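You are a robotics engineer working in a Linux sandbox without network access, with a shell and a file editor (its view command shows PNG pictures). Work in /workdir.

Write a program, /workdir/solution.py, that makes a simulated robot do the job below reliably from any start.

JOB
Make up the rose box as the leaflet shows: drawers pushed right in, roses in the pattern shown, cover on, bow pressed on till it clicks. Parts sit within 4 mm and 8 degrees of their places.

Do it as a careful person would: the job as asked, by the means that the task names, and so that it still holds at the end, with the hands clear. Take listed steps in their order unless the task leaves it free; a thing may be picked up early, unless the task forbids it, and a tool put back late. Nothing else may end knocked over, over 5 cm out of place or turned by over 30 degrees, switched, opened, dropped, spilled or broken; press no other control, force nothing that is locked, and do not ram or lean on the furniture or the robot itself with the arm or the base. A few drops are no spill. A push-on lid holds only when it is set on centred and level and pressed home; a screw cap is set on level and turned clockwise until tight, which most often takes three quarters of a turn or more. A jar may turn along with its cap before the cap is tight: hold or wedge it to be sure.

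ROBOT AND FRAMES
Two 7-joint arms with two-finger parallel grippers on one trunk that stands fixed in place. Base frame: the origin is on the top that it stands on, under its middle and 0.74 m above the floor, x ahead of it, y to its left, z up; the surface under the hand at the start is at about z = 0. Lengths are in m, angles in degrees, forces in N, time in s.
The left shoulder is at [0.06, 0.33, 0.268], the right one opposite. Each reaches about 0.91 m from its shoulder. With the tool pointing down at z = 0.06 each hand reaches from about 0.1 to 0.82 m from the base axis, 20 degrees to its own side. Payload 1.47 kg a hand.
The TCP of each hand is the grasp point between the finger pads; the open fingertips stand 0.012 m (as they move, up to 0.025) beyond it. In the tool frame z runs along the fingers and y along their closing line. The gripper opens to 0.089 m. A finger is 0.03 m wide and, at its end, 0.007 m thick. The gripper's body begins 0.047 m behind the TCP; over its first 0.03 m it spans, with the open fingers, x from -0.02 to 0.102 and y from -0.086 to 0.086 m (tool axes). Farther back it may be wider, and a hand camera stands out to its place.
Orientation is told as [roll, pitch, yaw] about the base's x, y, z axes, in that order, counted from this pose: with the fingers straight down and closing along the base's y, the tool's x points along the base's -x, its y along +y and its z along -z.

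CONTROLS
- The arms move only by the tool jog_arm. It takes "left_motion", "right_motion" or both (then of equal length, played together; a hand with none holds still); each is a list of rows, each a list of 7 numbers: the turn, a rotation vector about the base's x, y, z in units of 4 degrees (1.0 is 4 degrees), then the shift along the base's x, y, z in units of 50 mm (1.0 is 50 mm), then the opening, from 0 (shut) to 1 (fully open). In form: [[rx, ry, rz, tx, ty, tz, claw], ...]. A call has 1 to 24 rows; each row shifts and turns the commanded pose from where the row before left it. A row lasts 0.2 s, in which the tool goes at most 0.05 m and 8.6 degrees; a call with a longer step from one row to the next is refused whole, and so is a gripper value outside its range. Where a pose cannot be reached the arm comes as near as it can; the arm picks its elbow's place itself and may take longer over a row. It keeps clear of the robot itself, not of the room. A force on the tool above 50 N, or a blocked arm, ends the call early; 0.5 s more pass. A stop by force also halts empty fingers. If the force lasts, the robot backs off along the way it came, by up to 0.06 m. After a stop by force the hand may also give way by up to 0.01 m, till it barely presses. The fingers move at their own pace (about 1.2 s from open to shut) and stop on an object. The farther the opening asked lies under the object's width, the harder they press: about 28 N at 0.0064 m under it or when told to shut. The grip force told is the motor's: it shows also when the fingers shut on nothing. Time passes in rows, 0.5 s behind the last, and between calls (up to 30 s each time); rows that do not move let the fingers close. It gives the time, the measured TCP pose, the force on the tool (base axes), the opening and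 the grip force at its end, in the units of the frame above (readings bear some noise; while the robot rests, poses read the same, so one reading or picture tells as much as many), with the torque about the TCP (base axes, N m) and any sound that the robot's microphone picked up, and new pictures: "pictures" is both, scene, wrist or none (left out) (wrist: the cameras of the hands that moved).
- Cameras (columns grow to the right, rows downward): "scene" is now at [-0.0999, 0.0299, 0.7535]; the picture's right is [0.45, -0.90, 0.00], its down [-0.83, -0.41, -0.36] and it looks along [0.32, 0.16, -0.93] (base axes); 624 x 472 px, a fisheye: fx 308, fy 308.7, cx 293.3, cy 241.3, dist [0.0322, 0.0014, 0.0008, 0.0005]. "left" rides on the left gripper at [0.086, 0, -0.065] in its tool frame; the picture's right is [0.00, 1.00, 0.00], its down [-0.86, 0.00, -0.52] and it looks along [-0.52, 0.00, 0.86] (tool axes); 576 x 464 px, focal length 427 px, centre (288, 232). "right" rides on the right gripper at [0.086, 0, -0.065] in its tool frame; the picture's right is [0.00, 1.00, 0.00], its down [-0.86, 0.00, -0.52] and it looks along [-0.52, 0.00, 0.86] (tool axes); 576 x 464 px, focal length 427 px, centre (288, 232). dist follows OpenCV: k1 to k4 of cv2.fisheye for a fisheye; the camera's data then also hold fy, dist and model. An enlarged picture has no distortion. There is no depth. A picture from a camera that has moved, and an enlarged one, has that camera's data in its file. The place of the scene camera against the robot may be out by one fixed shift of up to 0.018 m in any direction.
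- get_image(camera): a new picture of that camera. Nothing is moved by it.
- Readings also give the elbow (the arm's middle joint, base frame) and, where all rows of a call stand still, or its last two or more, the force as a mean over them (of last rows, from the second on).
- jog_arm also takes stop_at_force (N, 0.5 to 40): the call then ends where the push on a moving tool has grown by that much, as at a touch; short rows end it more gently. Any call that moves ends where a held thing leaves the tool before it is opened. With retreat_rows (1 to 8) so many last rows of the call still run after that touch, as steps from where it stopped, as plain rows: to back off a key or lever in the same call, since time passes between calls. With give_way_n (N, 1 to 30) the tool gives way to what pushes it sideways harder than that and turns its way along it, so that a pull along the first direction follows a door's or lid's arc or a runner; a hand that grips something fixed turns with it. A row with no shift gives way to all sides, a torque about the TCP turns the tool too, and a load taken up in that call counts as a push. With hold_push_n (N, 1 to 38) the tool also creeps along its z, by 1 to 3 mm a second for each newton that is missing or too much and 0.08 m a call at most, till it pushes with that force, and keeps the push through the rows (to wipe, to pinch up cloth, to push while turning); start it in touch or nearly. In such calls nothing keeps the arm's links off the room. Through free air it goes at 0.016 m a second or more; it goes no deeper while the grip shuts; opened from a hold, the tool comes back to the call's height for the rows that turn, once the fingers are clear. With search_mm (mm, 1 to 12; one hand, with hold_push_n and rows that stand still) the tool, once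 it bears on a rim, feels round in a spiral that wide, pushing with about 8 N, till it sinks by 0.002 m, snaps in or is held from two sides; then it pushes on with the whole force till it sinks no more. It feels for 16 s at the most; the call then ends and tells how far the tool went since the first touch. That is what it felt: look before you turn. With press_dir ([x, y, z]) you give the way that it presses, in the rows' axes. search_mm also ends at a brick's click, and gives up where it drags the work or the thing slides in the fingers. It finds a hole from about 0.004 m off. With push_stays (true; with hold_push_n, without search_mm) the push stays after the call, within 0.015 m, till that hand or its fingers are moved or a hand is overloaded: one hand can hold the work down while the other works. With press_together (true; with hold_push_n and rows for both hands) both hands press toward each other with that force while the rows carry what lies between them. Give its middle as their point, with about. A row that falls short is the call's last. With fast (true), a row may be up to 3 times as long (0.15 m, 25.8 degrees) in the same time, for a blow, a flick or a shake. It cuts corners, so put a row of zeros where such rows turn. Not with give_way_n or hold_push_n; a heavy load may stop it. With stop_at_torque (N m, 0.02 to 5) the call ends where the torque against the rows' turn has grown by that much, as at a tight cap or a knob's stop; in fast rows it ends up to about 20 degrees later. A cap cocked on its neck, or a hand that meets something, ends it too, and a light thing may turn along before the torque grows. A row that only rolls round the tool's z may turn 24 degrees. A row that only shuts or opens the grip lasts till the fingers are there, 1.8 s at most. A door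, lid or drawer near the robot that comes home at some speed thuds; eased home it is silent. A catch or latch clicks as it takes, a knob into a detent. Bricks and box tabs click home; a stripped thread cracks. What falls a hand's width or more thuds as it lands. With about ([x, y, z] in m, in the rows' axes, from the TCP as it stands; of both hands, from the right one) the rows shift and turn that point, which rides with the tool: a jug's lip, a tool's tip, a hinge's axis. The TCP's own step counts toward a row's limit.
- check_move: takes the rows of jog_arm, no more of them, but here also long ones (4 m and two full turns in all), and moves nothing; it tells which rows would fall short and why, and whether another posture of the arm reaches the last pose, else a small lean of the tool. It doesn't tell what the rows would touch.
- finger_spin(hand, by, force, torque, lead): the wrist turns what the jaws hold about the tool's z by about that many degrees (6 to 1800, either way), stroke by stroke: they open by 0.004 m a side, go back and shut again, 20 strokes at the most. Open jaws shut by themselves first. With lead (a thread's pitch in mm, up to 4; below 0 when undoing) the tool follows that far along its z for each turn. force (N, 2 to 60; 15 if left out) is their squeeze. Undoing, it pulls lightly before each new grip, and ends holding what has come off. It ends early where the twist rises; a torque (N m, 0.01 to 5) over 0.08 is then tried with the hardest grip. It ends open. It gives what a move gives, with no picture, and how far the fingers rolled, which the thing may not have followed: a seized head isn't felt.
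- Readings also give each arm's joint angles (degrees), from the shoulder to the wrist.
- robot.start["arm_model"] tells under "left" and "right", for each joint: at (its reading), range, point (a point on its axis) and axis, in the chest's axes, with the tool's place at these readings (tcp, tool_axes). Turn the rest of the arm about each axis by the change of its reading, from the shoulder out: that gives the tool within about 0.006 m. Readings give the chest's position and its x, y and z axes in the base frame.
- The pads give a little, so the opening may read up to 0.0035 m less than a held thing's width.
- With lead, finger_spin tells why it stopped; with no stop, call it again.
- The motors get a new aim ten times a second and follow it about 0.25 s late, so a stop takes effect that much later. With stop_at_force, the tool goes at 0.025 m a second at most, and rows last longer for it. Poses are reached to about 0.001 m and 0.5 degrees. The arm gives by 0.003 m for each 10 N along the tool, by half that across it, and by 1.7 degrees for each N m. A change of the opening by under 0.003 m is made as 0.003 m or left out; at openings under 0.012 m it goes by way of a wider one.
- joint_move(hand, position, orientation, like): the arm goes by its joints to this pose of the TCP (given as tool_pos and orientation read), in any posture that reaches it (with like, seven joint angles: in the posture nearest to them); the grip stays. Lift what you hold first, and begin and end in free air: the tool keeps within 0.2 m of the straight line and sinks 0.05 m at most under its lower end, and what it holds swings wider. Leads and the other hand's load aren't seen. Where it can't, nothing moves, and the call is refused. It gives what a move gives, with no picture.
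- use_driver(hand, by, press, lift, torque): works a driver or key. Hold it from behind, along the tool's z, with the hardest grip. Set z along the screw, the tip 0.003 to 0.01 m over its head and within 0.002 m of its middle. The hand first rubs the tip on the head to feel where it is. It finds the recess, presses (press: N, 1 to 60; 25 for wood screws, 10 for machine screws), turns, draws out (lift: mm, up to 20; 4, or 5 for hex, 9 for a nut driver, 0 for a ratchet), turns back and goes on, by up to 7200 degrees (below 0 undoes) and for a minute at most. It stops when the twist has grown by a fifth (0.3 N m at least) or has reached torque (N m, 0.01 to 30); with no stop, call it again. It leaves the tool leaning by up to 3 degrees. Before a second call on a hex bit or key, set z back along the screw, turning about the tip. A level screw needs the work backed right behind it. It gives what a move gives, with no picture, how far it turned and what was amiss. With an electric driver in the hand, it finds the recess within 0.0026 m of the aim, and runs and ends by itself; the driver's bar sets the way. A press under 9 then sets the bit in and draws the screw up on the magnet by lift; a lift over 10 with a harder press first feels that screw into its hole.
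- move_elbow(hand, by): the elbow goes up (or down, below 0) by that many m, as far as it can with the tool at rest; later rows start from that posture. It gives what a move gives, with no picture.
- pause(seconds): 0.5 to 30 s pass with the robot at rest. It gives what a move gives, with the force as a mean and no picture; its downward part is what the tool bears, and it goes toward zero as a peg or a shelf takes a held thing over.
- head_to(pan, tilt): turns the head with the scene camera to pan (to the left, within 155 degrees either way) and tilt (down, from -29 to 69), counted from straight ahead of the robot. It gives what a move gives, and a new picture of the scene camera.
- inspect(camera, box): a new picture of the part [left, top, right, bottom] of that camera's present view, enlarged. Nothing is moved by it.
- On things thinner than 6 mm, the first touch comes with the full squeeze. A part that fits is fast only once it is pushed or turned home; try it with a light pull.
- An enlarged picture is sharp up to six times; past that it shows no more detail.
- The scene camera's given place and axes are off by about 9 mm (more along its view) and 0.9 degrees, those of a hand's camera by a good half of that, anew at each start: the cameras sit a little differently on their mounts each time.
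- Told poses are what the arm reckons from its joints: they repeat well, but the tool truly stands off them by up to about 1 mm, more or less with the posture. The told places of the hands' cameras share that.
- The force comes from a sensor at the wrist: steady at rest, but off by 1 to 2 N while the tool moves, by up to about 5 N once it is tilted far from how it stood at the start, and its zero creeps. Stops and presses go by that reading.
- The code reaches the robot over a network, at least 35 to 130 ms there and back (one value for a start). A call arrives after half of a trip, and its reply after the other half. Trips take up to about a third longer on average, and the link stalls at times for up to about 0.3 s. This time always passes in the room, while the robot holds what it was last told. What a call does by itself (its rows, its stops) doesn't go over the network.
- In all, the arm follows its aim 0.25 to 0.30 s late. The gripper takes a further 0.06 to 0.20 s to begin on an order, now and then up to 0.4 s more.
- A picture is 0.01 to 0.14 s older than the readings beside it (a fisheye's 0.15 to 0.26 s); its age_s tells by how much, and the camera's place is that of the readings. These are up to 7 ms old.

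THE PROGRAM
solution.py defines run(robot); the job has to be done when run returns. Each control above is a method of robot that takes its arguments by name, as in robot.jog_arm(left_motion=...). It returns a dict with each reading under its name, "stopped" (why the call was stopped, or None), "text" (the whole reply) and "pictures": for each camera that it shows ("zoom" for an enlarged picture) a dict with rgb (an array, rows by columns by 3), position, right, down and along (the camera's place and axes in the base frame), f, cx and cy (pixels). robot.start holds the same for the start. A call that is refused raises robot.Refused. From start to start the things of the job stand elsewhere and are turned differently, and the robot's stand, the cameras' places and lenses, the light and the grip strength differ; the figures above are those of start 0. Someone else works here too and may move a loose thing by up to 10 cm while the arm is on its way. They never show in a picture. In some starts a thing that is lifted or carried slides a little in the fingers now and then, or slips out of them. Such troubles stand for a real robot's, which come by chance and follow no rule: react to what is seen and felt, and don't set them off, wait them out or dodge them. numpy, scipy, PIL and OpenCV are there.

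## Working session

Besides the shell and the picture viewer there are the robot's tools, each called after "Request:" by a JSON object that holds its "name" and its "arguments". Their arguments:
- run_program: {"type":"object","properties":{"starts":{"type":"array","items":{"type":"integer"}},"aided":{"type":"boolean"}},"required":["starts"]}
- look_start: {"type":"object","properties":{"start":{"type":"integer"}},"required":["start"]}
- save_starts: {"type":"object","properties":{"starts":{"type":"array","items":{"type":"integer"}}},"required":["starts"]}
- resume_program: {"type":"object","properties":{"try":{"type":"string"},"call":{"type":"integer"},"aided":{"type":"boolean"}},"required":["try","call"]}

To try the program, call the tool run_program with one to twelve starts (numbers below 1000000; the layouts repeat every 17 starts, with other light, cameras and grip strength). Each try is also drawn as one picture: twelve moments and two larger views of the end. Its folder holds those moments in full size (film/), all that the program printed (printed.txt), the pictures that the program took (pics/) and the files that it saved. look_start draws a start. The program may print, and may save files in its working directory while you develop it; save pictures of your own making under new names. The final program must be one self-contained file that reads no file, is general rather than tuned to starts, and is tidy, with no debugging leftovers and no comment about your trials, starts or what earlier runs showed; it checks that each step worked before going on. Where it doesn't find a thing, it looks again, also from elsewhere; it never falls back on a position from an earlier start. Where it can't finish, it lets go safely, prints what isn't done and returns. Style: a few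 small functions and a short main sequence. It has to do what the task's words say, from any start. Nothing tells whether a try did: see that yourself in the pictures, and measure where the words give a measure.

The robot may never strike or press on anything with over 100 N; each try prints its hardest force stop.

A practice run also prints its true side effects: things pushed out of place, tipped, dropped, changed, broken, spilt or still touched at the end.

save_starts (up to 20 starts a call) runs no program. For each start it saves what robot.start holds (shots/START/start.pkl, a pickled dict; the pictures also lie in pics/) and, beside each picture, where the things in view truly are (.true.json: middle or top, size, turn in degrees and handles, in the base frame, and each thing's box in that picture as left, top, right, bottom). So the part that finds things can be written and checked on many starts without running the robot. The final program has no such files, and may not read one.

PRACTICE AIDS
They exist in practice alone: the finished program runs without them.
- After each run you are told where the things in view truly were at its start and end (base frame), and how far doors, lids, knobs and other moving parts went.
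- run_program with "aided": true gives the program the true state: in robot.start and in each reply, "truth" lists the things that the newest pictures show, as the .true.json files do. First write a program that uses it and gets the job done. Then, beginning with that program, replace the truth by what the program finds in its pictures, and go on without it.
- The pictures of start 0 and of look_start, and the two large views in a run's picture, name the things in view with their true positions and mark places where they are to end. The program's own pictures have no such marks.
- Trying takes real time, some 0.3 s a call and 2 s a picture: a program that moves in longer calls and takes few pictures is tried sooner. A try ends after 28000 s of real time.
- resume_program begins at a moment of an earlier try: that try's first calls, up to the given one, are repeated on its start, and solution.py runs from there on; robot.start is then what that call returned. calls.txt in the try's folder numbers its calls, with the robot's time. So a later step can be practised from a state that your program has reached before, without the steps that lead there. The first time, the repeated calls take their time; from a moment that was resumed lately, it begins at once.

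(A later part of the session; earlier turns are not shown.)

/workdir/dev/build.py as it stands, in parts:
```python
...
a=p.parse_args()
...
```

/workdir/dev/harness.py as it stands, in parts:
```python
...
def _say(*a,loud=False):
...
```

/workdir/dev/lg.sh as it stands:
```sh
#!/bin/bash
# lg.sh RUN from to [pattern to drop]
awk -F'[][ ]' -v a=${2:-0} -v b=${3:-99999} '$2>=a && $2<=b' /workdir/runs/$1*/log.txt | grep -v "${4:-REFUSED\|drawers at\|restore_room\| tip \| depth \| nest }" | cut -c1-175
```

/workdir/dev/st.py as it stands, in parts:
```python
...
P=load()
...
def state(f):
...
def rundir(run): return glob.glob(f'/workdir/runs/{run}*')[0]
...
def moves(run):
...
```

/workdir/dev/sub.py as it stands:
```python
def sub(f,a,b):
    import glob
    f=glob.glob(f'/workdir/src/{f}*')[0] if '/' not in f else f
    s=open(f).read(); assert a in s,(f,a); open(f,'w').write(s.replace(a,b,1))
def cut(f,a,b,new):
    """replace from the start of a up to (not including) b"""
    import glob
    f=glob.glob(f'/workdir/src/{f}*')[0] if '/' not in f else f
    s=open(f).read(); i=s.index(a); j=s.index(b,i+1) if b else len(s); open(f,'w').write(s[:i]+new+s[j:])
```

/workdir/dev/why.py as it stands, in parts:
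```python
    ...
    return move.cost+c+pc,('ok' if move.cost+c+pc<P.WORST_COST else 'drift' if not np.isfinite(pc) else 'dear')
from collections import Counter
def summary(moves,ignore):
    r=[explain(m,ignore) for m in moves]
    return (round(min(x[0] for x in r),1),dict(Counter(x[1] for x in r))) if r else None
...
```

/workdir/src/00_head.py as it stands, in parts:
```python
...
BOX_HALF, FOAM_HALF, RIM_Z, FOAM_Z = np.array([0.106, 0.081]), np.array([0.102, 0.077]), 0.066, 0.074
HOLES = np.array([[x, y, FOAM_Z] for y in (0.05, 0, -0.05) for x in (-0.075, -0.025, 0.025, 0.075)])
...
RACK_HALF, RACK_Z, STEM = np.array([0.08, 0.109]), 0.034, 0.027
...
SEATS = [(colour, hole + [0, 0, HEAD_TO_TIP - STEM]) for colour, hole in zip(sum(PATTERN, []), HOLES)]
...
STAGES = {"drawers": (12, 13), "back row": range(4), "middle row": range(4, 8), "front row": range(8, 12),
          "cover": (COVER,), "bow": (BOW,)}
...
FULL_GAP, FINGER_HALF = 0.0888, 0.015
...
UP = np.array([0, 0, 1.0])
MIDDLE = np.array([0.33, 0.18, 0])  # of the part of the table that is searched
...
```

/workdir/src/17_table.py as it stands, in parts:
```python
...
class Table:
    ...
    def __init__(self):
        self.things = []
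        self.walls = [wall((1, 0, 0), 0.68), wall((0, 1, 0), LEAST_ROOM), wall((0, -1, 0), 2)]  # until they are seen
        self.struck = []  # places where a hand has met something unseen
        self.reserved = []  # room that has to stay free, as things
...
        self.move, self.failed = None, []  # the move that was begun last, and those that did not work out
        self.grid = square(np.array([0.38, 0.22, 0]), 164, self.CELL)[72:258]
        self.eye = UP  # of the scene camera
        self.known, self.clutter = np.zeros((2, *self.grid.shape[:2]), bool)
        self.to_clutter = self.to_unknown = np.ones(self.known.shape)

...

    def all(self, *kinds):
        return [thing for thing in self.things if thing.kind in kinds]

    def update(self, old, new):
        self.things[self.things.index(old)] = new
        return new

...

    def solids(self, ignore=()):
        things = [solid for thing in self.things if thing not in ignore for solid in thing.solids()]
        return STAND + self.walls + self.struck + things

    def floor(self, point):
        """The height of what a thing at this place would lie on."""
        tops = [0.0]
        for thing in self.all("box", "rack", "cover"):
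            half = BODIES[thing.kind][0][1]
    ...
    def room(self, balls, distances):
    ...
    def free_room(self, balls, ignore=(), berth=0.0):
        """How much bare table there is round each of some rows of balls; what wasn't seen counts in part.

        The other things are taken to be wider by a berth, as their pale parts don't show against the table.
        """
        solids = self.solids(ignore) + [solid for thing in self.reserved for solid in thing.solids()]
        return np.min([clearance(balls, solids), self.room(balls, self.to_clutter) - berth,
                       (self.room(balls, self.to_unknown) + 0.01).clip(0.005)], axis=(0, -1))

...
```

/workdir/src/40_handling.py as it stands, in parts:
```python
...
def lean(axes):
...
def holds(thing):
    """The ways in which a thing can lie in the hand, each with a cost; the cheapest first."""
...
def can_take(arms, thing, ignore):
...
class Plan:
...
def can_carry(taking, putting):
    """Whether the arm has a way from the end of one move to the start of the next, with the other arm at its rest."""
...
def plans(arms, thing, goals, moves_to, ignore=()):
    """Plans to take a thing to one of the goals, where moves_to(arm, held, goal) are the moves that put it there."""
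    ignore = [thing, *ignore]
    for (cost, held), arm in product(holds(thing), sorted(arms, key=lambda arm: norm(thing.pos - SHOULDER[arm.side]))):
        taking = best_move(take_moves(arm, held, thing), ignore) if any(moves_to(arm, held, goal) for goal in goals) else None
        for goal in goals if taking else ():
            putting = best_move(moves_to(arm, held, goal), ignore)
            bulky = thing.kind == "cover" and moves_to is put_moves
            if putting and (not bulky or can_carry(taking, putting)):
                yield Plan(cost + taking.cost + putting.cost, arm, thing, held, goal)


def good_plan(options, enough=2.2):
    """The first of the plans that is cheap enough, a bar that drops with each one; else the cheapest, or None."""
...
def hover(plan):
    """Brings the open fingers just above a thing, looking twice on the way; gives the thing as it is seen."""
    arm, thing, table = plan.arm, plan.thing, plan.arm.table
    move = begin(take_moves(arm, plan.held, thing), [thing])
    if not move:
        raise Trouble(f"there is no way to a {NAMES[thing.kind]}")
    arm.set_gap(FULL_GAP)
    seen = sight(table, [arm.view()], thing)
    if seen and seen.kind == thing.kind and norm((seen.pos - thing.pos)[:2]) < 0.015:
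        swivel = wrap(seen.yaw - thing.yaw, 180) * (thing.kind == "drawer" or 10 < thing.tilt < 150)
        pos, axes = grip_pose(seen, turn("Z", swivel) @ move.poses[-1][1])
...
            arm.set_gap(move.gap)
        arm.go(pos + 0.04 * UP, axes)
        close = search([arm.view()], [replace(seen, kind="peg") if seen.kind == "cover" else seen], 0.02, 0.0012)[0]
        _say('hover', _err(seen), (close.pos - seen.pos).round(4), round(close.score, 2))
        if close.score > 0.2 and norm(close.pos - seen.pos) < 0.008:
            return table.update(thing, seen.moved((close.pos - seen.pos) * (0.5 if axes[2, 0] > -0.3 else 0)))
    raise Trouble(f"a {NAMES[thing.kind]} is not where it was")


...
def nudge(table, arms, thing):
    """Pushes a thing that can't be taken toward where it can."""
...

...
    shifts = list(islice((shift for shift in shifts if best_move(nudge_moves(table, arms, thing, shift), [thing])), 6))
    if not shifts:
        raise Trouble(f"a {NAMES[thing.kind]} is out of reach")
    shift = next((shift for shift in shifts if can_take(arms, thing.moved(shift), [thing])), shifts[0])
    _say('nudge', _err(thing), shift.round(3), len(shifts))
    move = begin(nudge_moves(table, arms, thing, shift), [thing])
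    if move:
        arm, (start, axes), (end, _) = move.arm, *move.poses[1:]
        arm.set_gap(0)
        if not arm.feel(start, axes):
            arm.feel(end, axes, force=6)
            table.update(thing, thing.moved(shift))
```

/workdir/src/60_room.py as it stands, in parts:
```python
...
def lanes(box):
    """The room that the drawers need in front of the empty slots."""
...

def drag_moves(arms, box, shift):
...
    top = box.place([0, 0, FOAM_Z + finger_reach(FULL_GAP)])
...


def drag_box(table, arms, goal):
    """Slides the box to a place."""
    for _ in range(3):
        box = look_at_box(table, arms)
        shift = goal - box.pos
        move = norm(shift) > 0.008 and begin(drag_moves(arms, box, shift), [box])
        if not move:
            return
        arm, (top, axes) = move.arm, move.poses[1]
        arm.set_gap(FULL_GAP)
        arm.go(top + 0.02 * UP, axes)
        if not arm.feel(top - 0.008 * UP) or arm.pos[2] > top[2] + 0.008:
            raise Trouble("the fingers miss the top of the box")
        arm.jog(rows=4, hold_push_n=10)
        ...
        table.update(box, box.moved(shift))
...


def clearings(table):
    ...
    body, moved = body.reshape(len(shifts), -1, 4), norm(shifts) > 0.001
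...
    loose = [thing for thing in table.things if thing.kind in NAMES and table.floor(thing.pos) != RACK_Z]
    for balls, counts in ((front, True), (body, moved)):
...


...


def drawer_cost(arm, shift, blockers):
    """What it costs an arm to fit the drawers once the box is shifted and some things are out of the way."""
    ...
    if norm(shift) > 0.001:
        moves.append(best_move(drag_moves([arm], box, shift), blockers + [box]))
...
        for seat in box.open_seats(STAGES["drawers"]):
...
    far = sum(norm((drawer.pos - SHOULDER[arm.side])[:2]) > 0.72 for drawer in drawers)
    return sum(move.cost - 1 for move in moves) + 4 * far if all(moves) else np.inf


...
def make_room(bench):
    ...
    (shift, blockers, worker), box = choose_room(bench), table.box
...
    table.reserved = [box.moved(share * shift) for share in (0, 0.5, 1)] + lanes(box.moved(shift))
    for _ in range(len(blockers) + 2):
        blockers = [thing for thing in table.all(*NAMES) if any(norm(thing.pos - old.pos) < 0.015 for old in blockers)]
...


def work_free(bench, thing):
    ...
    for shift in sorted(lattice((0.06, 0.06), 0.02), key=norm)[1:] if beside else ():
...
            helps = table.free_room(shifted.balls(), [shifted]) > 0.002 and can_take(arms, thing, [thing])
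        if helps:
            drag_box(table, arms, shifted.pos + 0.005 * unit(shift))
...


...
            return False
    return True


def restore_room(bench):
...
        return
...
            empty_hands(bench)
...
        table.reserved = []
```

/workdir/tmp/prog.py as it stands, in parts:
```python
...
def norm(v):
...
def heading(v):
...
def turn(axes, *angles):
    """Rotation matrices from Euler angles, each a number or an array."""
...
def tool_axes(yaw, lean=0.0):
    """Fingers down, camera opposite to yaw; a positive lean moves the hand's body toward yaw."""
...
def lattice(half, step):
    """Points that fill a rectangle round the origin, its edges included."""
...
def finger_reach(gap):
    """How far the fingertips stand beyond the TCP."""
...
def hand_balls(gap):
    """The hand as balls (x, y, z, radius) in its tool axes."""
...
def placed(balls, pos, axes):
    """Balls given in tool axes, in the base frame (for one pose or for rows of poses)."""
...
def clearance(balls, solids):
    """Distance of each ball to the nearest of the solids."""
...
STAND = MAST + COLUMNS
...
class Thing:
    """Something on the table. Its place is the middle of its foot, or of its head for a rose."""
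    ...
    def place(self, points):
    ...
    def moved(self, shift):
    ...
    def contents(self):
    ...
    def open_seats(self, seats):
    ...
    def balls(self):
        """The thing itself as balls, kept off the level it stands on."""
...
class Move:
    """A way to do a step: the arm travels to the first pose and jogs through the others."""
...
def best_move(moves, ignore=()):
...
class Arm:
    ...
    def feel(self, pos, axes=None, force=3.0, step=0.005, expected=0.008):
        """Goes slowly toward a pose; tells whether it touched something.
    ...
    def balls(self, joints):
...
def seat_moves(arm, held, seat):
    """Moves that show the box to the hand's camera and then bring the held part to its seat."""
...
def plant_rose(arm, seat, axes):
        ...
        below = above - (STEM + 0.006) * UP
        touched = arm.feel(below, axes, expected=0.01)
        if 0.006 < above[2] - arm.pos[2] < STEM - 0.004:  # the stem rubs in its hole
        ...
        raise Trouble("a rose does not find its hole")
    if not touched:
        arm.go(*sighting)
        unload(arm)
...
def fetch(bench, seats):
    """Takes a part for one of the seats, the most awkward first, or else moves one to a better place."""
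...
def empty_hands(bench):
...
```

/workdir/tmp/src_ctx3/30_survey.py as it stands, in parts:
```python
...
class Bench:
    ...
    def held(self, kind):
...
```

```bash
cd /workdir/dev && cat > ed.py <<'E'
from sub import *
sub('00','from collections import Counter\n','from collections import Counter\nfrom contextlib import contextmanager\n')
sub('17','''        self.box_place = None  # where the box stood before it was shifted''','''        self.box_place = None  # where the box stood before the drawers went in''')
sub('17','''    def solids(self, ignore=()):''','''    @contextmanager
    def supposing(self, box):
        """Lets plans be made as if the box were another."""
        known = self.box
        yield self.update(known, box)
        self.update(box, known)

    def solids(self, ignore=()):''')
sub('17','''                       (self.room(balls, self.to_unknown) + 0.01).clip(0.005)], axis=(0, -1))
''','''                       (self.room(balls, self.to_unknown) + 0.01).clip(0.005)], axis=(0, -1))

    def can_slide(self, thing, shift):
        """Whether a thing can be pushed along without running into anything."""
        way = placed(thing.balls(), shift * np.linspace(0, 1, 7)[:, None], np.eye(3))
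        gaps = clearance(way, self.solids([thing])).min(1)
        return gaps.min() > min(gaps[0], 0.003) - 0.003 and self.free_room(way[-1], [thing]) > -0.002
''')
cut('40','''    balls, solids, options = thing.balls(), table.solids([thing]), []''','''    shifts = list(islice((shift for shift in shifts if best_move(nudge''','''    def cost(shift):
        return 8 * norm(shift) + 40 * max(0.05 - table.free_room(thing.moved(shift).balls(), [thing]), 0)

    ways = [turn("Z", thing.yaw + angle)[:, 0] for angle in range(0, 360, 90 if thing.kind == "drawer" else 30)]
    shifts = sorted((length * way for way, length in product(ways, (0.04, 0.08, 0.12))), key=cost)
    shifts = (shift for shift in shifts if table.can_slide(thing, shift))
''')
sub('40','''        if clearance(placed(hand_balls(FULL_GAP), pos + 0.04 * UP, axes), STAND).min() < 0.03:
''','''        hand = placed(hand_balls(FULL_GAP), pos + 0.04 * UP, axes)
        if clearance(hand, STAND).min() < 0.03 or clearance(hand, table.solids([thing])).min() < 0.012:
''')
cut('60','def drag_moves','''    for _ in range(3):
        box = look_at_box''','''def drag_moves(arms, box, shift):
    """Moves that set open fingers on the foam, clear of the roses, and slide the box along the table."""
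    top = box.place([0, 0, FOAM_Z + finger_reach(FULL_GAP)])
    roses = [solid for part in box.contents() if part.is_rose for solid in part.solids()]
    return [Move(arm, [(place, axes) for place in (top + 0.09 * UP, top, top + shift)])
            for arm, axes in product(arms, tool_axes(box.yaw + np.arange(0, 360, 30)))
            if clearance(placed(hand_balls(FULL_GAP), top, axes), roses).min() > 0.005]


def drag_box(table, arms, goal):
    """Slides the box to a place."""
''')
sub('60','''    costs = 12 * norm(shifts) + 1.0 * moved
''','''    costs = 12 * norm(shifts) + moved * (1 + 100 * (0.02 - clearance(body, STAND).min(1)).clip(0))
''')
cut('60','''    shifted = table.update(box, box.moved(shift))
    for seat in box.open_seats(STAGES["drawers"]):''','''    far = sum(''','''    with table.supposing(box.moved(shift)):
        for seat in box.open_seats(STAGES["drawers"]):
            moves.append(all(moves) and best_seat_move([arm], seat, blockers + drawers))
''')
sub('60','''def drawer_cost(arm''','''def best_seat_move(arms, seat, ignore=()):
    """The best move to a seat, however its part lies in the hand."""
    options = product(holds(Thing(SEATS[seat][0], MIDDLE)), arms)
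    return best_move([replace(move, cost=cost) for (cost, held), arm in options for move in seat_moves(arm, held, seat)], ignore)


def drawer_cost(arm''')
sub('60','''    table.reserved = [box.moved(share * shift) for share in (0, 0.5, 1)] + lanes(box.moved(shift))
''','''    table.box_place = box.pos if table.box_place is None else table.box_place
    table.reserved = [box.moved(share * shift) for share in (0, 0.5, 1)] + lanes(box.moved(shift))
''')
cut('60','''        shifted = table.update(box, box.moved(shift))
        helps =''','''        if helps:''','''        with table.supposing(box.moved(shift)) as shifted:
            helps = table.free_room(shifted.balls(), [shifted]) > 0.002 and can_take(arms, thing, [thing])
''')
cut('60','def restore_room',None,'''def holes_in_reach(bench, box):
    """Whether roses can easily be brought to the empty corner holes of a box, even with all the others in."""
    for seat in box.open_seats((0, 3, 8, 11)):
        with bench.table.supposing(replace(box, filled=set(range(len(HOLES))) - {seat})):
            move = best_seat_move(bench.arms, seat)
        if not move or move.cost > 5:
            return False
    return True


def restore_room(bench):
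    """Slides the box back to where it stood, or as near to there as it can go with its holes in reach."""
    table, box = bench.table, bench.table.box
    back = (box.pos if table.box_place is None else table.box_place) - box.pos
    table.reserved, table.box_place = [], None
    if norm(back) < 0.025 and holes_in_reach(bench, box):
        return
    shifts = sorted(back + lattice((0.2, 0.2), 0.0125), key=lambda shift: norm(shift - back))
    shifts = islice((shift for shift in shifts if table.can_slide(box, shift)), 30)
    shift = next((shift for shift in shifts if holes_in_reach(bench, box.moved(shift))), np.zeros(3))
    _say('restore', back.round(3), shift.round(3))
    if norm(shift) > 0.01:
        table.reserved = [box.moved(share * shift) for share in (0.5, 1)]
        if not best_move(drag_moves(bench.free_arms, box, shift), [box]):
            empty_hands(bench)
        drag_box(table, bench.free_arms, box.pos + shift)
        table.reserved = []
''')
E
python3 ed.py && python3 build.py --abort && cat > k30.py <<'E'
from why import *
import time
np.set_printoptions(suppress=True,linewidth=160,precision=3)
print(len(P.lattice((0.2,0.2),0.0125))**.5)
P.drag_box=lambda t,a,g:print('  drag to',g,[x.side for x in a])
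P.empty_hands=lambda b:print('  empty hands')
for run in sys.argv[1:]:
    fs=sorted(glob.glob(rundir(run)+'/state_*restore_room.pkl'),key=lambda f:int(f.split('state_')[1].split('_')[0]))
    b=state(fs[0]); t0=time.time(); print(run,b.table.box.pos,[a.held and a.held.kind for a in b.arms]); P.restore_room(b); print('  ',round(time.time()-t0,1))
E
timeout 550 python3 k30.py 039_start25 039_start42 039_start41 038_start22 038_start24 038_start23 039_start32 039_start34 038_start31 038_start28 038_start17 038_start18 038_start30 038_start29
```

```text
2317 lines
33.0
039_start25 [0.243 0.24  0.   ] [None, 'cover']
restore [0.036 0.068 0.   ] [0.048 0.068 0.   ]
  empty hands
  drag to [0.291 0.308 0.   ] ['right']
   11.1
039_start42 [0.276 0.316 0.   ] [None, None]
restore [0. 0. 0.] [0.013 0.013 0.   ]
  drag to [0.289 0.328 0.   ] ['right', 'left']
   12.7
039_start41 [0.333 0.403 0.   ] [None, None]
   3.1
038_start22 [0.477 0.316 0.   ] [None, None]
restore [-0.198  0.001  0.   ] [-0.198  0.001  0.   ]
  drag to [0.279 0.317 0.   ] ['right', 'left']
   5.1
038_start24 [0.294 0.356 0.   ] [None, None]
   4.3
038_start23 [ 0.328 -0.038  0.   ] [None, None]
restore [-0.07  -0.015  0.   ] [-0.07  -0.015  0.   ]
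  drag to [ 0.257 -0.053  0.   ] ['right', 'left']
   1.7
039_start32 [0.474 0.209 0.   ] [None, None]
restore [-0.148  0.028  0.   ] [-0.148  0.028  0.   ]
  drag to [0.326 0.237 0.   ] ['right', 'left']
   2.9
039_start34 [ 0.292 -0.054  0.   ] [None, None]
restore [-0.042 -0.041  0.   ] [-0.042 -0.041  0.   ]
  drag to [ 0.25  -0.096  0.   ] ['right', 'left']
   1.7
038_start31 [ 0.335 -0.046  0.   ] [None, None]
restore [-0.087 -0.032  0.   ] [-0.087 -0.032  0.   ]
  drag to [ 0.248 -0.078  0.   ] ['right', 'left']
   1.7
038_start28 [ 0.334 -0.078  0.   ] [None, None]
restore [-0.046  0.013  0.   ] [-0.046  0.013  0.   ]
  drag to [ 0.288 -0.065  0.   ] ['right', 'left']
   1.7
038_start17 [ 0.286 -0.023  0.   ] [None, None]
restore [-0.035 -0.072  0.   ] [-0.035 -0.072  0.   ]
  drag to [ 0.25  -0.095  0.   ] ['right', 'left']
   1.8
038_start18 [ 0.234 -0.151  0.   ] [None, None]
restore [0.019 0.076 0.   ] [0.019 0.076 0.   ]
  drag to [ 0.253 -0.075  0.   ] ['right', 'left']
   2.2
038_start30 [ 0.28 -0.07  0.  ] [None, None]
   1.6
038_start29 [ 0.322 -0.082  0.   ] [None, 'purple']
   1.6
```

```bash
cd /workdir/dev && grep -n -B7 -A3 "askew" ../runs/039_start34/log.txt | cut -c1-190; grep -n -B4 -A1 "held up" ../runs/039_start42/log.txt | cut -c1-190;  grep -n -B4 -A2 "no white" ../runs/039_start32/log.txt | cut -c1-190
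```

```text
57-[264 478s] planted 0.5 0.82 0.0
58-[264 478s] == fetch [4 5 7] real 436 cpu 44
59-[264 478s] drawers at [1.3, 0.1]
60-[264 478s] plan purple(0.218,0.089,0.053 y0 s0.96)<-0.7,1.6 t0> left 5 1.6 180
61-[269 484s] hover purple(0.220,0.087,0.053 y0 s0.88)<0.6,0.2 t0> [ 0.0008 -0.0007  0.    ] 0.84
62-[276 495s] tip [-0.1  1.  66.1] [-0.6  0.  66.6] True True 7 true [ 0.3  0.3 35.4] t0 dyaw 84.0
63-[278 499s] depth 0.03 [0.5, 2.1, 7.2]
64:[283 510s] TROUBLE a rose sits askew in the fingers | plant_rose:1812 < fit:2062 < fetch:2085
65-[305 553s] surveyed walls [0.71, 0.48, 0.53] missing {} real 498s
66-[305 553s] == restore_room real 498 cpu 53
67-[305 553s] drawers at [1.1, -0.1]
123-[471 776s] drawers at [-0.1, -0.3]
124-[471 776s] plan cover(0.151,-0.148,0.000 y-90 s0.46)<0.1,0.6 -0.8> left 14 3.2 180
125-[478 786s]    text: left hand out of reach, approached as far as the arm can: row 2 (row 2: the arm would meet the other arm; short by 0.007 m and 0.0 degrees)
126-[479 787s]    text: left hand out of reach, approached as far as the arm can: row 1 (row 1: the arm would meet the other arm; short by 0.023 m and 0.0 degrees)
127:[479 787s] TROUBLE the left arm was held up | go:885 < hover:1511 < take:1521 < fetch:2085
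128-[496 812s] surveyed walls [0.71, 0.85, 2.0] missing {} real 957s
103-[429 687s] depth 0.027 [0.1, 0.2, 1.0]
104-[433 690s] planted 0.9 0.93 0.0
105-[433 690s] == fetch [10] real 649 cpu 64
106-[433 690s] drawers at [-0.5, -0.5]
107:[433 690s] TROUBLE no white rose is to be seen | fetch:2076 < complete:2107 < assemble:2120
108-[449 712s] surveyed walls [0.71, 0.75, 2.0] missing {} real 670s
109-[449 712s] == restore_room real 670 cpu 69
```

```bash
cd /workdir/dev && python3 mv.py 039_start34 277 283; grep -h " depth " ../runs/03[7-9]*/log.txt | awk '{print substr($4,1,5)}' | sort | uniq -c | tr '\n' ';'; echo; grep -n -A1 " depth 0.03[1-9]" ../runs/03[7-9]*/log.txt | cut -c1-150; python3 mv.py 039_start42 474 480; ./lg.sh 039_start42 490 530
```

```text
277 jog l [ 0.228 -0.096  0.152] [ 60   3   8 126  -1  50 137] elb [0.09 0.27 0.56] [-0.8  0.5  0.5] 0.0308 
278 jog l [ 0.228 -0.098  0.11 ] [ 60   8   8 129  -2  44 138] elb [0.1  0.25 0.55] [0.5 2.1 7.2] 0.0308 
279 jog l [ 0.219 -0.116  0.206] [ 61   2  10 118   0  60 139] elb [0.08 0.27 0.56] [ 0.   0.8 -0.4] 0.0308 
280 joi l [ 0.291 -0.27   0.161] [ 66  38   3  74  -1  68 144] elb [0.15 0.12 0.47] like [ 67  38   3  74   0  68 144] 
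281 jog l [ 0.291 -0.27   0.063] [ 67  44   3  80  -1  56 144] elb [0.15 0.11 0.44] [-0.3  0.6  0.1] 0.0308 
282 jog l [ 0.291 -0.27   0.063] [ 67  44   3  80  -1  56 144] elb [0.15 0.11 0.44] [ 0.3  0.5 -0.3] 0.0499 
283 jog l [ 0.291 -0.27   0.153] [ 67  38   3  75   0  67 144] elb [0.15 0.12 0.47] [ 0.1  0.2 -0.1] 0.0499 
      1 -0.00;      1 0.005;      1 0.017;      2 0.024;      8 0.025;     72 0.026;    149 0.027;     20 0.028;      3 0.029;      1 0.03;      1 0.030;
474 joi l [ 0.172 -0.053  0.365] [ 70 -15   3 110   1  85  45] elb [0.05 0.35 0.56] like [ 74 -15   0 110   0  85  46] 
475 joi l [ 0.211 -0.183  0.242] [ 62  12  14 100  -3  68  46] elb [0.1  0.23 0.54] like [ 61  12  14 100  -3  68  46] 
476 jog l [ 0.211 -0.182  0.242] [ 62  12  13 100  -3  68  46] elb [0.1  0.23 0.54] [-0.1 -0.3  0. ] 0.0889 
478 jog l [ 0.189 -0.171  0.201] [ 62  11  14 109  -3  61  48] elb [0.1  0.23 0.55] [-0.1 -0.3 -0.1] 0.0889 
479 jog l [ 0.189 -0.171  0.2  ] [ 62  11  14 109  -3  61  48] elb [0.1  0.23 0.55] [-0.1 -0.1  0.1] 0.0889 
480 joi l [0.456 0.38  0.365] [  -8  -15    0  110    0   85 -134] elb [0.03 0.33 0.56] like [  -7  -15    0  110    0   85 -134] 
[496 812s] surveyed walls [0.71, 0.85, 2.0] missing {} real 957s
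[496 812s] == fetch [14] real 957 cpu 300
[496 812s] plan cover(0.150,-0.148,0.000 y-90 s0.44)<-0.6,0.7 -0.8> left 14 3.1 180
[503 824s] hover cover(0.152,-0.148,0.000 y-89 s0.22)<0.5,0.6 0.0> [ 0.0005 -0.      0.    ] 0.84
[512 863s] == fetch [14] real 1010 cpu 321
[512 863s] plan cover(0.150,-0.150,0.000 y-89 s0.00)<-2.0,1.0 -0.0> left 14 3.4 166
[521 877s] hover cover(0.152,-0.151,0.000 y-89 s0.35)<0.2,0.1 -0.2> [-0.001  -0.0001  0.    ] 0.98
[530 914s] == fetch [14] real 1065 cpu 342
[530 914s] plan cover(0.150,-0.150,0.000 y-89 s0.00)<0.0,1.0 -0.2> left 14 4.0 180
```

```bash
cd /workdir/dev && ./lg.sh 039_start42 530 700 "REFUSED\|drawers at\|restore_room\| tip \| depth "; python3 mv.py 039_start42 497 513;  grep -n " depth " ../runs/038_start19/log.txt | cut -c1-100 | awk '$4>0.0285'; grep "^ *278 \|^278" ../runs/039_start34/calls.txt; python3 - <<'E'
from st import *
for m in moves('039_start34'):
    if m['n']==278: print(m['k'].keys(),len(m['k']['left_motion']),m['k']['left_motion'][0],m['r'].get('text','')[:400])
E
```

```text
[530 914s] == fetch [14] real 1065 cpu 342
[530 914s] plan cover(0.150,-0.150,0.000 y-89 s0.00)<0.0,1.0 -0.2> left 14 4.0 180
[539 928s] hover cover(0.150,-0.151,0.000 y-89 s0.33)<-0.2,0.3 -0.4> [ 0.0017 -0.0002  0.    ] 0.82
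[547 940s] check_box 0.0014 0.59
[547 940s] cover in hand cover(0.280,0.322,0.201 y5 s0.00)<-0.4,1.1 0.5> cover(0.280,0.322,0.207 y4 s0.33)<-0.1,1.1 -0.5> true [-1.6  0.1 45.4] t0 dyaw 0.5
[549 946s] nest (0.003, 0.014, 1) [0.0003 0.0003 0.0003]
[550 947s] nest (0.003, 0.002, 1) [-0.0006  0.      0.0001]
[551 948s] nest (-0.004, 0.002, 1) [ 0.0008 -0.0001 -0.0004]
[552 950s] nest (-0.003, 0.003, 0) [0.0002 0.0001 0.0005]
[553 951s] nest (-0.003, -0.005, 0) [-0.0001  0.0004  0.0059]
[556 955s] cover top 0.1197
[557 956s] == fetch [15] real 1109 cpu 345
[557 956s] plan bow(0.470,0.303,0.000 y0 s0.71)<-0.1,0.1> left 15 2.0 180
[562 961s] hover bow(0.472,0.301,0.000 y0 s0.78)<1.5,-1.6> [-0.0002 -0.0006  0.    ] 0.75
[569 971s] peg [0.0027 0.0001 0.    ] 0.9952512383460999 
[572 975s] bow [0.0005 0.0005 0.0192] [0.2, -0.5, 0.6]
[573 979s]    text: the left tool went since the first touch: [0.0004, -0.0016, -0.0196]
[573 979s]    text: heard: snap
[573 979s]    text: stopped in row 8 (left hand): it sank and bears again, or is held from two sides; the commanded pose is now the measured one
[573 979s] press 20 [0.2808 0.3025 0.1558] [-1.1, -0.3, 1.7]
[573 979s] bow [ 0.0011 -0.0011 -0.0006] [-1.1, -0.3, 1.7]
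[579 989s] END real 1155s cpu 346s
497 joi l [0.312 0.324 0.225] [  10  -21  -17  137    6   90 -156] elb [0.01 0.36 0.56] like [  10  -20  -17  137    6   90 -156] 
499 joi l [0.312 0.057 0.479] [ 16 -36  23 111   7  80 -63] elb [-0.07  0.35  0.53] like [ 15 -36  24 111   8  81 -64] 
500 joi l [ 0.185 -0.088  0.242] [ 26 -10  45 122   7  65 128] elb [0.03 0.3  0.56] like [ 28  -9  43 122   7  65 128] 
502 jog l [ 0.151 -0.149  0.122] [ 34  16  47 121 -16  49 151] elb [0.13 0.23 0.54] [ 0.  -0.5  0.1] 0.0889 
504 jog l [ 0.152 -0.149  0.122] [ 34  16  47 121 -16  49 151] elb [0.14 0.23 0.54] [ 0.  -0.3 -0.1] 0.0403 
505 jog l [ 0.152 -0.149  0.083] [ 37  21  43 122 -21  44 154] elb [0.15 0.22 0.53] [ 0.  -0.3  0.1] 0.0403 
506 jog l [ 0.152 -0.148  0.083] [ 37  21  43 122 -21  44 154] elb [0.15 0.22 0.53] [-0.6 -0.1  0.1] 0.014 
507 jog l [ 0.151 -0.149  0.154] [ 34  12  48 119 -11  53 148] elb [0.12 0.24 0.55] [ 0.1  0.1 -2.5] 0.014 
508 jog l [ 0.152 -0.149  0.193] [ 33   8  48 116  -7  59 145] elb [0.1  0.25 0.55] [-0.1 -0.1 -2.3] 0.014 
509 joi l [ 0.151 -0.15   0.192] [ 33   9  48 116  -8  59 145] elb [0.11 0.25 0.55] like [ 30   9  52 116  -9  59 146] 
510 jog l [ 0.151 -0.15   0.083] [ 37  21  44 122 -22  44 155] elb [0.15 0.22 0.53] [ 0.3 -0.5 -2.3] 0.014 STOP
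511 jog l [ 0.15  -0.15   0.083] [ 37  21  44 122 -22  44 155] elb [0.15 0.22 0.53] [ 0.  -0.3  0.3] 0.0403 
512 jog l [ 0.15  -0.151  0.174] [ 33  10  49 118 -10  56 147] elb [0.11 0.25 0.55] [ 0.2 -0.4 -0.4] 0.0403 
513 joi l [ 0.106 -0.12   0.377] [ 28  -1  46  94  20  93 164] elb [0.07 0.28 0.56] like [ 14   0  59  94  19  93 164] 
225:[542 828s] depth 0.0309 [0.2, -0.9, 1.2]
278 498.6 s jog_arm
dict_keys(['left_motion', 'stop_at_force']) 9 [0.002571658758487831, -0.0010501497955481614, 0.004839094951732998, -0.001937333120867869, -0.0011288569163303253, -0.09929580322629336, 0.29954954954954954] 
```

```bash
cd /workdir/dev && cat > ed.py <<'E'
from sub import *
sub('50','''        touched = arm.feel(below, axes, expected=0.01)''','''        arm.feel(below, axes, expected=0.01)''')
sub('50','''    if not touched:
''','''    if depth > STEM + 0.0045:  # its head has not come down on the foam
''')
sub('40','''            bulky = thing.kind == "cover" and moves_to is put_moves
            if putting and (not bulky or can_carry(taking, putting)):''','''            if putting and (thing.kind != "cover" or can_carry(taking, putting)):''')
E
python3 ed.py && python3 build.py --abort && cat > k31.py <<'E'
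from why import *
import time
np.set_printoptions(suppress=True,linewidth=160,precision=3)
for run in sys.argv[1:]:
    fs=sorted(glob.glob(rundir(run)+'/state_*fetch.pkl'),key=lambda f:int(f.split('state_')[1].split('_')[0]))
    for f in fs[::-1]:
        b=state(f)
        if len(b.filled)==14: last=b,f
        elif len(b.filled)<14: break
    b,f=last; t0=time.time(); cov=b.table.all('cover')
    if not cov: print(run,'held'); continue
    plan=P.good_plan(P.plans(b.free_arms,cov[0],[14],P.seat_moves))
    print(run,cov[0].pos,plan and (plan.arm.side,round(plan.cost,1),round(P.lean(plan.held.axes*-1)),round(P.heading(plan.held.axes[:,0]))),round(time.time()-t0,1),flush=True)
E
timeout 570 python3 k31.py 039_start42 039_start41 038_start22 038_start24 038_start23 039_start32 039_start34 038_start31 038_start28 038_start17 038_start18 038_start30 038_start29 038_start20 039_start19 037_start33 037_start26 037_start21 037_start27
```

```text
2316 lines
039_start42 [ 0.151 -0.148  0.   ] ('left', np.float64(4.0), 180, -90) 8.8
039_start41 [0.171 0.071 0.   ] ('left', np.float64(1.1), 180, 180) 0.2
038_start22 [0.25  0.085 0.   ] ('left', np.float64(2.1), 180, 180) 0.1
038_start24 [0.17 0.07 0.  ] ('left', np.float64(2.3), 180, -150) 0.8
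038_start23 [ 0.292 -0.309  0.   ] ('right', np.float64(2.1), 180, -150) 0.3
039_start32 [0.217 0.007 0.   ] ('left', np.float64(0.8), 180, 180) 0.1
039_start34 [0.53 0.35 0.  ] ('left', np.float64(1.4), 180, 180) 0.1
038_start31 [ 0.323 -0.318  0.   ] ('right', np.float64(1.7), 180, 180) 0.1
038_start28 [ 0.316 -0.302  0.   ] ('right', np.float64(1.9), 180, 180) 0.1
038_start17 [ 0.11 -0.55  0.  ] ('right', np.float64(2.4), 180, 180) 1.6
038_start18 [0.27 0.37 0.  ] ('left', np.float64(3.1), 180, -150) 0.4
038_start30 [ 0.325 -0.312  0.   ] ('right', np.float64(1.7), 180, 180) 0.1
038_start29 [ 0.303 -0.305  0.   ] ('right', np.float64(2.1), 180, -150) 0.2
038_start20 [ 0.338 -0.307  0.   ] ('right', np.float64(1.4), 180, 180) 0.1
039_start19 [ 0.33  -0.316  0.   ] ('right', np.float64(1.6), 180, 180) 0.1
037_start33 [ 0.311 -0.315  0.   ] ('right', np.float64(1.8), 180, 180) 0.1
037_start26 [ 0.335 -0.302  0.   ] ('right', np.float64(1.1), 180, 180) 0.1
037_start21 [ 0.309 -0.101  0.   ] ('right', np.float64(1.0), 180, 180) 0.1
037_start27 [ 0.269 -0.332  0.   ] ('left', np.float64(2.5), 180, -150) 0.4
```

Request:
{"name": "run_program", "arguments": {"starts": [25,41,58,59,39,76], "aided": true}}

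```text
start 25: the program ran to its end; ended at 1163 s after 636 calls; force stops 0; side effects: none; picture: runs/040_start25/film.png
truly, at the start (base frame, m): rose box middle [0.278, 0.308, 0.037], turned 7.0 degrees; soap drawer middle [0.419, 0.111, 0.015], turned 175.0 degrees; soap drawer middle [0.498, 0.082, 0.015], turned -180.0 degrees; soap rose middle [0.493, 0.61, 0.031], turned 123.0 degrees; soap rose middle [0.422, 0.553, 0.038], turned -90.0 degrees; soap rose middle [0.422, 0.318, 0.016], turned 118.0 degrees; soap rose middle [0.364, 0.611, 0.038], turned -90.0 degrees; soap rose middle [0.364, 0.553, 0.038], turned -90.0 degrees; soap rose middle [0.281, 0.714, 0.031], turned 172.0 degrees; soap rose middle [0.306, 0.553, 0.038], turned -90.0 degrees; soap rose middle [0.306, 0.495, 0.038], turned -90.0 degrees; soap rose middle [0.133, 0.64, 0.031], turned -32.0 degrees; soap rose middle [0.248, 0.553, 0.038], turned -90.0 degrees; clear cover middle [0.242, 0.103, 0.037], turned -5.0 degrees; dotted bow middle [0.467, 0.305, 0.015], turned 161.0 degrees; lilac tester bottle middle [0.315, -0.046, 0.037], turned -90.0 degrees
truly, at the end (base frame, m): rose box middle [0.286, 0.328, 0.037], turned 7.0 degrees; soap drawer middle [0.241, 0.285, 0.019], turned 7.0 degrees; soap drawer middle [0.34, 0.297, 0.019], turned 7.0 degrees; soap rose middle [0.205, 0.368, 0.078], turned 55.0 degrees; soap rose middle [0.317, 0.282, 0.078], turned -69.0 degrees; soap rose middle [0.304, 0.38, 0.078], turned 150.0 degrees; soap rose middle [0.267, 0.275, 0.078], turned -175.0 degrees; soap rose middle [0.212, 0.319, 0.078], turned -84.0 degrees; soap rose middle [0.218, 0.269, 0.078], turned -100.0 degrees; soap rose middle [0.311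, 0.331, 0.078], turned 164.0 degrees; soap rose middle [0.36, 0.337, 0.078], turned -85.0 degrees; soap rose middle [0.367, 0.288, 0.078], turned -100.0 degrees; soap rose middle [0.354, 0.386, 0.078], turned -2.0 degrees; soap rose middle [0.255, 0.375, 0.078], turned -114.0 degrees; soap rose middle [0.262, 0.325, 0.078], turned -141.0 degrees; clear cover middle [0.286, 0.329, 0.103], turned -173.0 degrees
Looking again: the box is not where it was.
Looking again: the box is not where it was.
Looking again: the box is not where it was.
Looking again: the box is not where it was.
Looking again: the box is not where it was.
Looking again: the cover does not go down.
The rose box is made up.
[636] END real 1395s cpu 296s

start 41: the program ran to its end; ended at 690 s after 437 calls; force stops 0; side effects: none; picture: runs/040_start41/film.png
truly, at the start (base frame, m): rose box middle [0.296, 0.344, 0.037], turned 11.0 degrees; soap drawer middle [0.486, 0.244, 0.015], turned 170.0 degrees; soap drawer middle [0.426, 0.085, 0.015], turned -174.0 degrees; soap rose middle [0.422, 0.611, 0.038], turned -90.0 degrees; soap rose middle [0.422, 0.553, 0.038], turned -90.0 degrees; soap rose middle [0.422, 0.495, 0.038], turned -90.0 degrees; soap rose middle [0.417, 0.691, 0.031], turned 8.0 degrees; soap rose middle [0.364, 0.553, 0.038], turned -90.0 degrees; soap rose middle [0.306, 0.611, 0.038], turned -90.0 degrees; soap rose middle [0.306, 0.553, 0.038], turned -90.0 degrees; soap rose middle [0.306, 0.495, 0.038], turned -90.0 degrees; soap rose middle [0.271, 0.693, 0.031], turned 118.0 degrees; soap rose middle [0.087, 0.515, 0.031], turned -1.0 degrees; clear cover middle [0.225, 0.108, 0.037], turned -9.0 degrees; dotted bow middle [0.475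, 0.384, 0.015], turned -105.0 degrees; header card middle [0.468, -0.115, 0.069], turned -90.0 degrees
truly, at the end (base frame, m): rose box middle [0.298, 0.352, 0.037], turned 12.0 degrees; soap drawer middle [0.354, 0.325, 0.019], turned 12.0 degrees; soap drawer middle [0.256, 0.305, 0.019], turned 12.0 degrees; soap rose middle [0.283, 0.298, 0.078], turned -91.0 degrees; soap rose middle [0.332, 0.308, 0.078], turned -62.0 degrees; soap rose middle [0.234, 0.287, 0.078], turned 166.0 degrees; soap rose middle [0.215, 0.385, 0.078], turned -26.0 degrees; soap rose middle [0.225, 0.336, 0.078], turned -168.0 degrees; soap rose middle [0.382, 0.318, 0.078], turned -77.0 degrees; soap rose middle [0.323, 0.357, 0.078], turned -123.0 degrees; soap rose middle [0.371, 0.367, 0.078], turned -93.0 degrees; soap rose middle [0.274, 0.347, 0.078], turned -111.0 degrees; soap rose middle [0.361, 0.415, 0.078], turned 70.0 degrees; soap rose middle [0.263, 0.395, 0.078], turned -63.0 degrees; soap rose middle [0.312, 0.406, 0.078], turned 26.0 degrees; clear cover middle [0.298, 0.353, 0.103], turned 12.0 degrees
Looking again: the fingers met something above a purple rose.
The rose box is made up.
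[437] END real 668s cpu 57s

start 58: the program ran to its end; ended at 793 s after 505 calls; force stops 0; side effects: none; picture: runs/040_start58/film.png
truly, at the start (base frame, m): rose box middle [0.296, 0.344, 0.037], turned 11.0 degrees; soap drawer middle [0.486, 0.244, 0.015], turned 170.0 degrees; soap drawer middle [0.426, 0.084, 0.015], turned -174.0 degrees; soap rose middle [0.422, 0.611, 0.038], turned -90.0 degrees; soap rose middle [0.422, 0.553, 0.038], turned -90.0 degrees; soap rose middle [0.422, 0.495, 0.038], turned -90.0 degrees; soap rose middle [0.417, 0.69, 0.031], turned 8.0 degrees; soap rose middle [0.364, 0.553, 0.038], turned -90.0 degrees; soap rose middle [0.364, 0.495, 0.038], turned -90.0 degrees; soap rose middle [0.306, 0.611, 0.038], turned -90.0 degrees; soap rose middle [0.306, 0.553, 0.038], turned -90.0 degrees; soap rose middle [0.306, 0.495, 0.038], turned -90.0 degrees; clear cover middle [0.225, 0.108, 0.037], turned -9.0 degrees; dotted bow middle [0.475, 0.384, 0.015], turned -105.0 degrees; rose tester bottle middle [0.361, -0.046, 0.037], turned -90.0 degrees; lilac tester bottle middle [0.315, -0.046, 0.037], turned -90.0 degrees
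truly, at the end (base frame, m): rose box middle [0.296, 0.348, 0.037], turned 10.0 degrees; soap drawer middle [0.352, 0.32, 0.019], turned 9.0 degrees; soap drawer middle [0.254, 0.303, 0.019], turned 10.0 degrees; soap rose middle [0.28, 0.295, 0.078], turned -156.0 degrees; soap rose middle [0.33, 0.303, 0.078], turned -79.0 degrees; soap rose middle [0.23, 0.286, 0.078], turned 161.0 degrees; soap rose middle [0.214, 0.385, 0.078], turned -28.0 degrees; soap rose middle [0.223, 0.336, 0.078], turned -51.0 degrees; soap rose middle [0.379, 0.311, 0.078], turned -81.0 degrees; soap rose middle [0.321, 0.352, 0.078], turned -95.0 degrees; soap rose middle [0.37, 0.36, 0.078], turned -66.0 degrees; soap rose middle [0.272, 0.345, 0.078], turned -114.0 degrees; soap rose middle [0.362, 0.41, 0.078], turned 66.0 degrees; soap rose middle [0.264, 0.393, 0.078], turned -66.0 degrees; soap rose middle [0.312, 0.401, 0.078], turned 26.0 degrees; clear cover middle [0.297, 0.348, 0.103], turned 10.0 degrees
Looking again: a white rose is not where it was.
Looking again: the fingers met something above a purple rose.
Looking again: the box is not where it was.
Looking again: the box is not where it was.
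Looking again: the box is not where it was.
Looking again: the box is not where it was.
The rose box is made up.
[505] END real 784s cpu 93s

start 59: the program ran to its end; ended at 1093 s after 613 calls; force stops 0; side effects: none; picture: runs/040_start59/film.png
truly, at the start (base frame, m): rose box middle [0.278, 0.307, 0.037], turned 7.0 degrees; soap drawer middle [0.419, 0.111, 0.015], turned 175.0 degrees; soap drawer middle [0.498, 0.081, 0.015], turned -180.0 degrees; soap rose middle [0.493, 0.61, 0.031], turned 123.0 degrees; soap rose middle [0.422, 0.553, 0.038], turned -90.0 degrees; soap rose middle [0.422, 0.318, 0.016], turned 118.0 degrees; soap rose middle [0.364, 0.611, 0.038], turned -90.0 degrees; soap rose middle [0.364, 0.553, 0.038], turned -90.0 degrees; soap rose middle [0.281, 0.713, 0.031], turned 172.0 degrees; soap rose middle [0.306, 0.553, 0.038], turned -90.0 degrees; soap rose middle [0.306, 0.495, 0.038], turned -90.0 degrees; soap rose middle [0.134, 0.64, 0.031], turned -32.0 degrees; soap rose middle [0.248, 0.553, 0.038], turned -90.0 degrees; soap rose middle [0.12, 0.491, 0.031], turned -107.0 degrees; clear cover middle [0.242, 0.102, 0.037], turned -5.0 degrees; dotted bow middle [0.467, 0.305, 0.015], turned 161.0 degrees
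truly, at the end (base frame, m): rose box middle [0.293, 0.326, 0.037], turned 5.0 degrees; soap drawer middle [0.346, 0.294, 0.019], turned 5.0 degrees; soap drawer middle [0.247, 0.284, 0.019], turned 5.0 degrees; soap rose middle [0.363, 0.383, 0.078], turned 112.0 degrees; soap rose middle [0.323, 0.279, 0.078], turned -100.0 degrees; soap rose middle [0.223, 0.269, 0.078], turned 111.0 degrees; soap rose middle [0.273, 0.274, 0.078], turned -127.0 degrees; soap rose middle [0.219, 0.319, 0.078], turned -162.0 degrees; soap rose middle [0.373, 0.283, 0.078], turned -84.0 degrees; soap rose middle [0.318, 0.328, 0.078], turned 140.0 degrees; soap rose middle [0.264, 0.373, 0.078], turned 170.0 degrees; soap rose middle [0.269, 0.324, 0.078], turned -116.0 degrees; soap rose middle [0.214, 0.369, 0.078], turned -128.0 degrees; soap rose middle [0.368, 0.333, 0.078], turned -93.0 degrees; soap rose middle [0.314, 0.378, 0.078], turned -101.0 degrees; clear cover middle [0.294, 0.327, 0.103], turned 5.0 degrees
Looking again: a purple rose had to be worked free.
Looking again: no purple rose is to be seen.
Looking again: a purple rose had to be worked free.
Looking again: no purple rose is to be seen.
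Looking again: a purple rose had to be worked free.
The rose box is made up.
[613] END real 1122s cpu 201s

start 39: the program ran to its end; ended at 715 s after 452 calls; force stops 0; side effects: none; picture: runs/040_start39/film.png
truly, at the start (base frame, m): rose box middle [0.28, 0.317, 0.037], turned -92.0 degrees; soap drawer middle [0.416, 0.139, 0.015], turned 176.0 degrees; soap drawer middle [0.557, 0.073, 0.015], turned -163.0 degrees; soap rose middle [0.497, 0.608, 0.031], turned 95.0 degrees; soap rose middle [0.408, 0.561, 0.038], turned -89.0 degrees; soap rose middle [0.409, 0.503, 0.038], turned -89.0 degrees; soap rose middle [0.283, 0.692, 0.031], turned -22.0 degrees; soap rose middle [0.35, 0.561, 0.038], turned -89.0 degrees; soap rose middle [0.291, 0.618, 0.038], turned -89.0 degrees; soap rose middle [0.292, 0.56, 0.038], turned -89.0 degrees; soap rose middle [0.293, 0.502, 0.038], turned -89.0 degrees; soap rose middle [0.077, 0.597, 0.031], turned 57.0 degrees; soap rose middle [0.234, 0.559, 0.038], turned -89.0 degrees; soap rose middle [0.15, 0.476, 0.031], turned 2.0 degrees; clear cover middle [0.25, 0.086, 0.037], turned 1.0 degrees; dotted bow middle [0.438, 0.364, 0.015], turned -89.0 degrees
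truly, at the end (base frame, m): rose box middle [0.281, 0.321, 0.037], turned -93.0 degrees; soap drawer middle [0.247, 0.373, 0.019], turned -93.0 degrees; soap drawer middle [0.241, 0.273, 0.019], turned -93.0 degrees; soap rose middle [0.327, 0.243, 0.078], turned 76.0 degrees; soap rose middle [0.23, 0.298, 0.078], turned -128.0 degrees; soap rose middle [0.227, 0.248, 0.078], turned 177.0 degrees; soap rose middle [0.28, 0.296, 0.078], turned -67.0 degrees; soap rose middle [0.278, 0.246, 0.078], turned -93.0 degrees; soap rose middle [0.33, 0.293, 0.078], turned -105.0 degrees; soap rose middle [0.233, 0.349, 0.078], turned -138.0 degrees; soap rose middle [0.333, 0.343, 0.078], turned -123.0 degrees; soap rose middle [0.236, 0.398, 0.078], turned -96.0 degrees; soap rose middle [0.336, 0.393, 0.078], turned 56.0 degrees; soap rose middle [0.285, 0.396, 0.078], turned -108.0 degrees; soap rose middle [0.283, 0.346, 0.078], turned -46.0 degrees; clear cover middle [0.282, 0.32, 0.103], turned -93.0 degrees
The rose box is made up.
[452] END real 667s cpu 60s

start 76: the program ran to its end; ended at 757 s after 442 calls; force stops 0; side effects: none; picture: runs/040_start76/film.png
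truly, at the start (base frame, m): rose box middle [0.278, 0.307, 0.037], turned 7.0 degrees; soap drawer middle [0.419, 0.111, 0.015], turned 175.0 degrees; soap drawer middle [0.498, 0.081, 0.015], turned -180.0 degrees; soap rose middle [0.493, 0.61, 0.031], turned 123.0 degrees; soap rose middle [0.422, 0.553, 0.038], turned -90.0 degrees; soap rose middle [0.422, 0.318, 0.016], turned 118.0 degrees; soap rose middle [0.364, 0.611, 0.038], turned -90.0 degrees; soap rose middle [0.364, 0.553, 0.038], turned -90.0 degrees; soap rose middle [0.364, 0.495, 0.038], turned -90.0 degrees; soap rose middle [0.306, 0.553, 0.038], turned -90.0 degrees; soap rose middle [0.306, 0.495, 0.038], turned -90.0 degrees; soap rose middle [0.248, 0.553, 0.038], turned -90.0 degrees; clear cover middle [0.242, 0.102, 0.037], turned -5.0 degrees; dotted bow middle [0.467, 0.305, 0.015], turned 161.0 degrees; rose tester bottle middle [0.361, -0.046, 0.037], turned -90.0 degrees; lilac tester bottle middle [0.315, -0.046, 0.037], turned -90.0 degrees
truly, at the end (base frame, m): rose box middle [0.283, 0.32, 0.037], turned 5.0 degrees; soap drawer middle [0.337, 0.288, 0.019], turned 5.0 degrees; soap drawer middle [0.237, 0.279, 0.019], turned 5.0 degrees; soap rose middle [0.204, 0.363, 0.078], turned 61.0 degrees; soap rose middle [0.313, 0.273, 0.078], turned -89.0 degrees; soap rose middle [0.303, 0.372, 0.078], turned 149.0 degrees; soap rose middle [0.263, 0.268, 0.078], turned -85.0 degrees; soap rose middle [0.208, 0.313, 0.078], turned -135.0 degrees; soap rose middle [0.212, 0.264, 0.078], turned 110.0 degrees; soap rose middle [0.307, 0.323, 0.078], turned 100.0 degrees; soap rose middle [0.253, 0.368, 0.078], turned -146.0 degrees; soap rose middle [0.363, 0.277, 0.078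], turned -85.0 degrees; soap rose middle [0.352, 0.377, 0.078], turned 1.0 degrees; soap rose middle [0.357, 0.327, 0.078], turned -135.0 degrees; soap rose middle [0.257, 0.318, 0.078], turned -132.0 degrees; clear cover middle [0.284, 0.321, 0.103], turned 5.0 degrees
The rose box is made up.
[442] END real 910s cpu 216s
```

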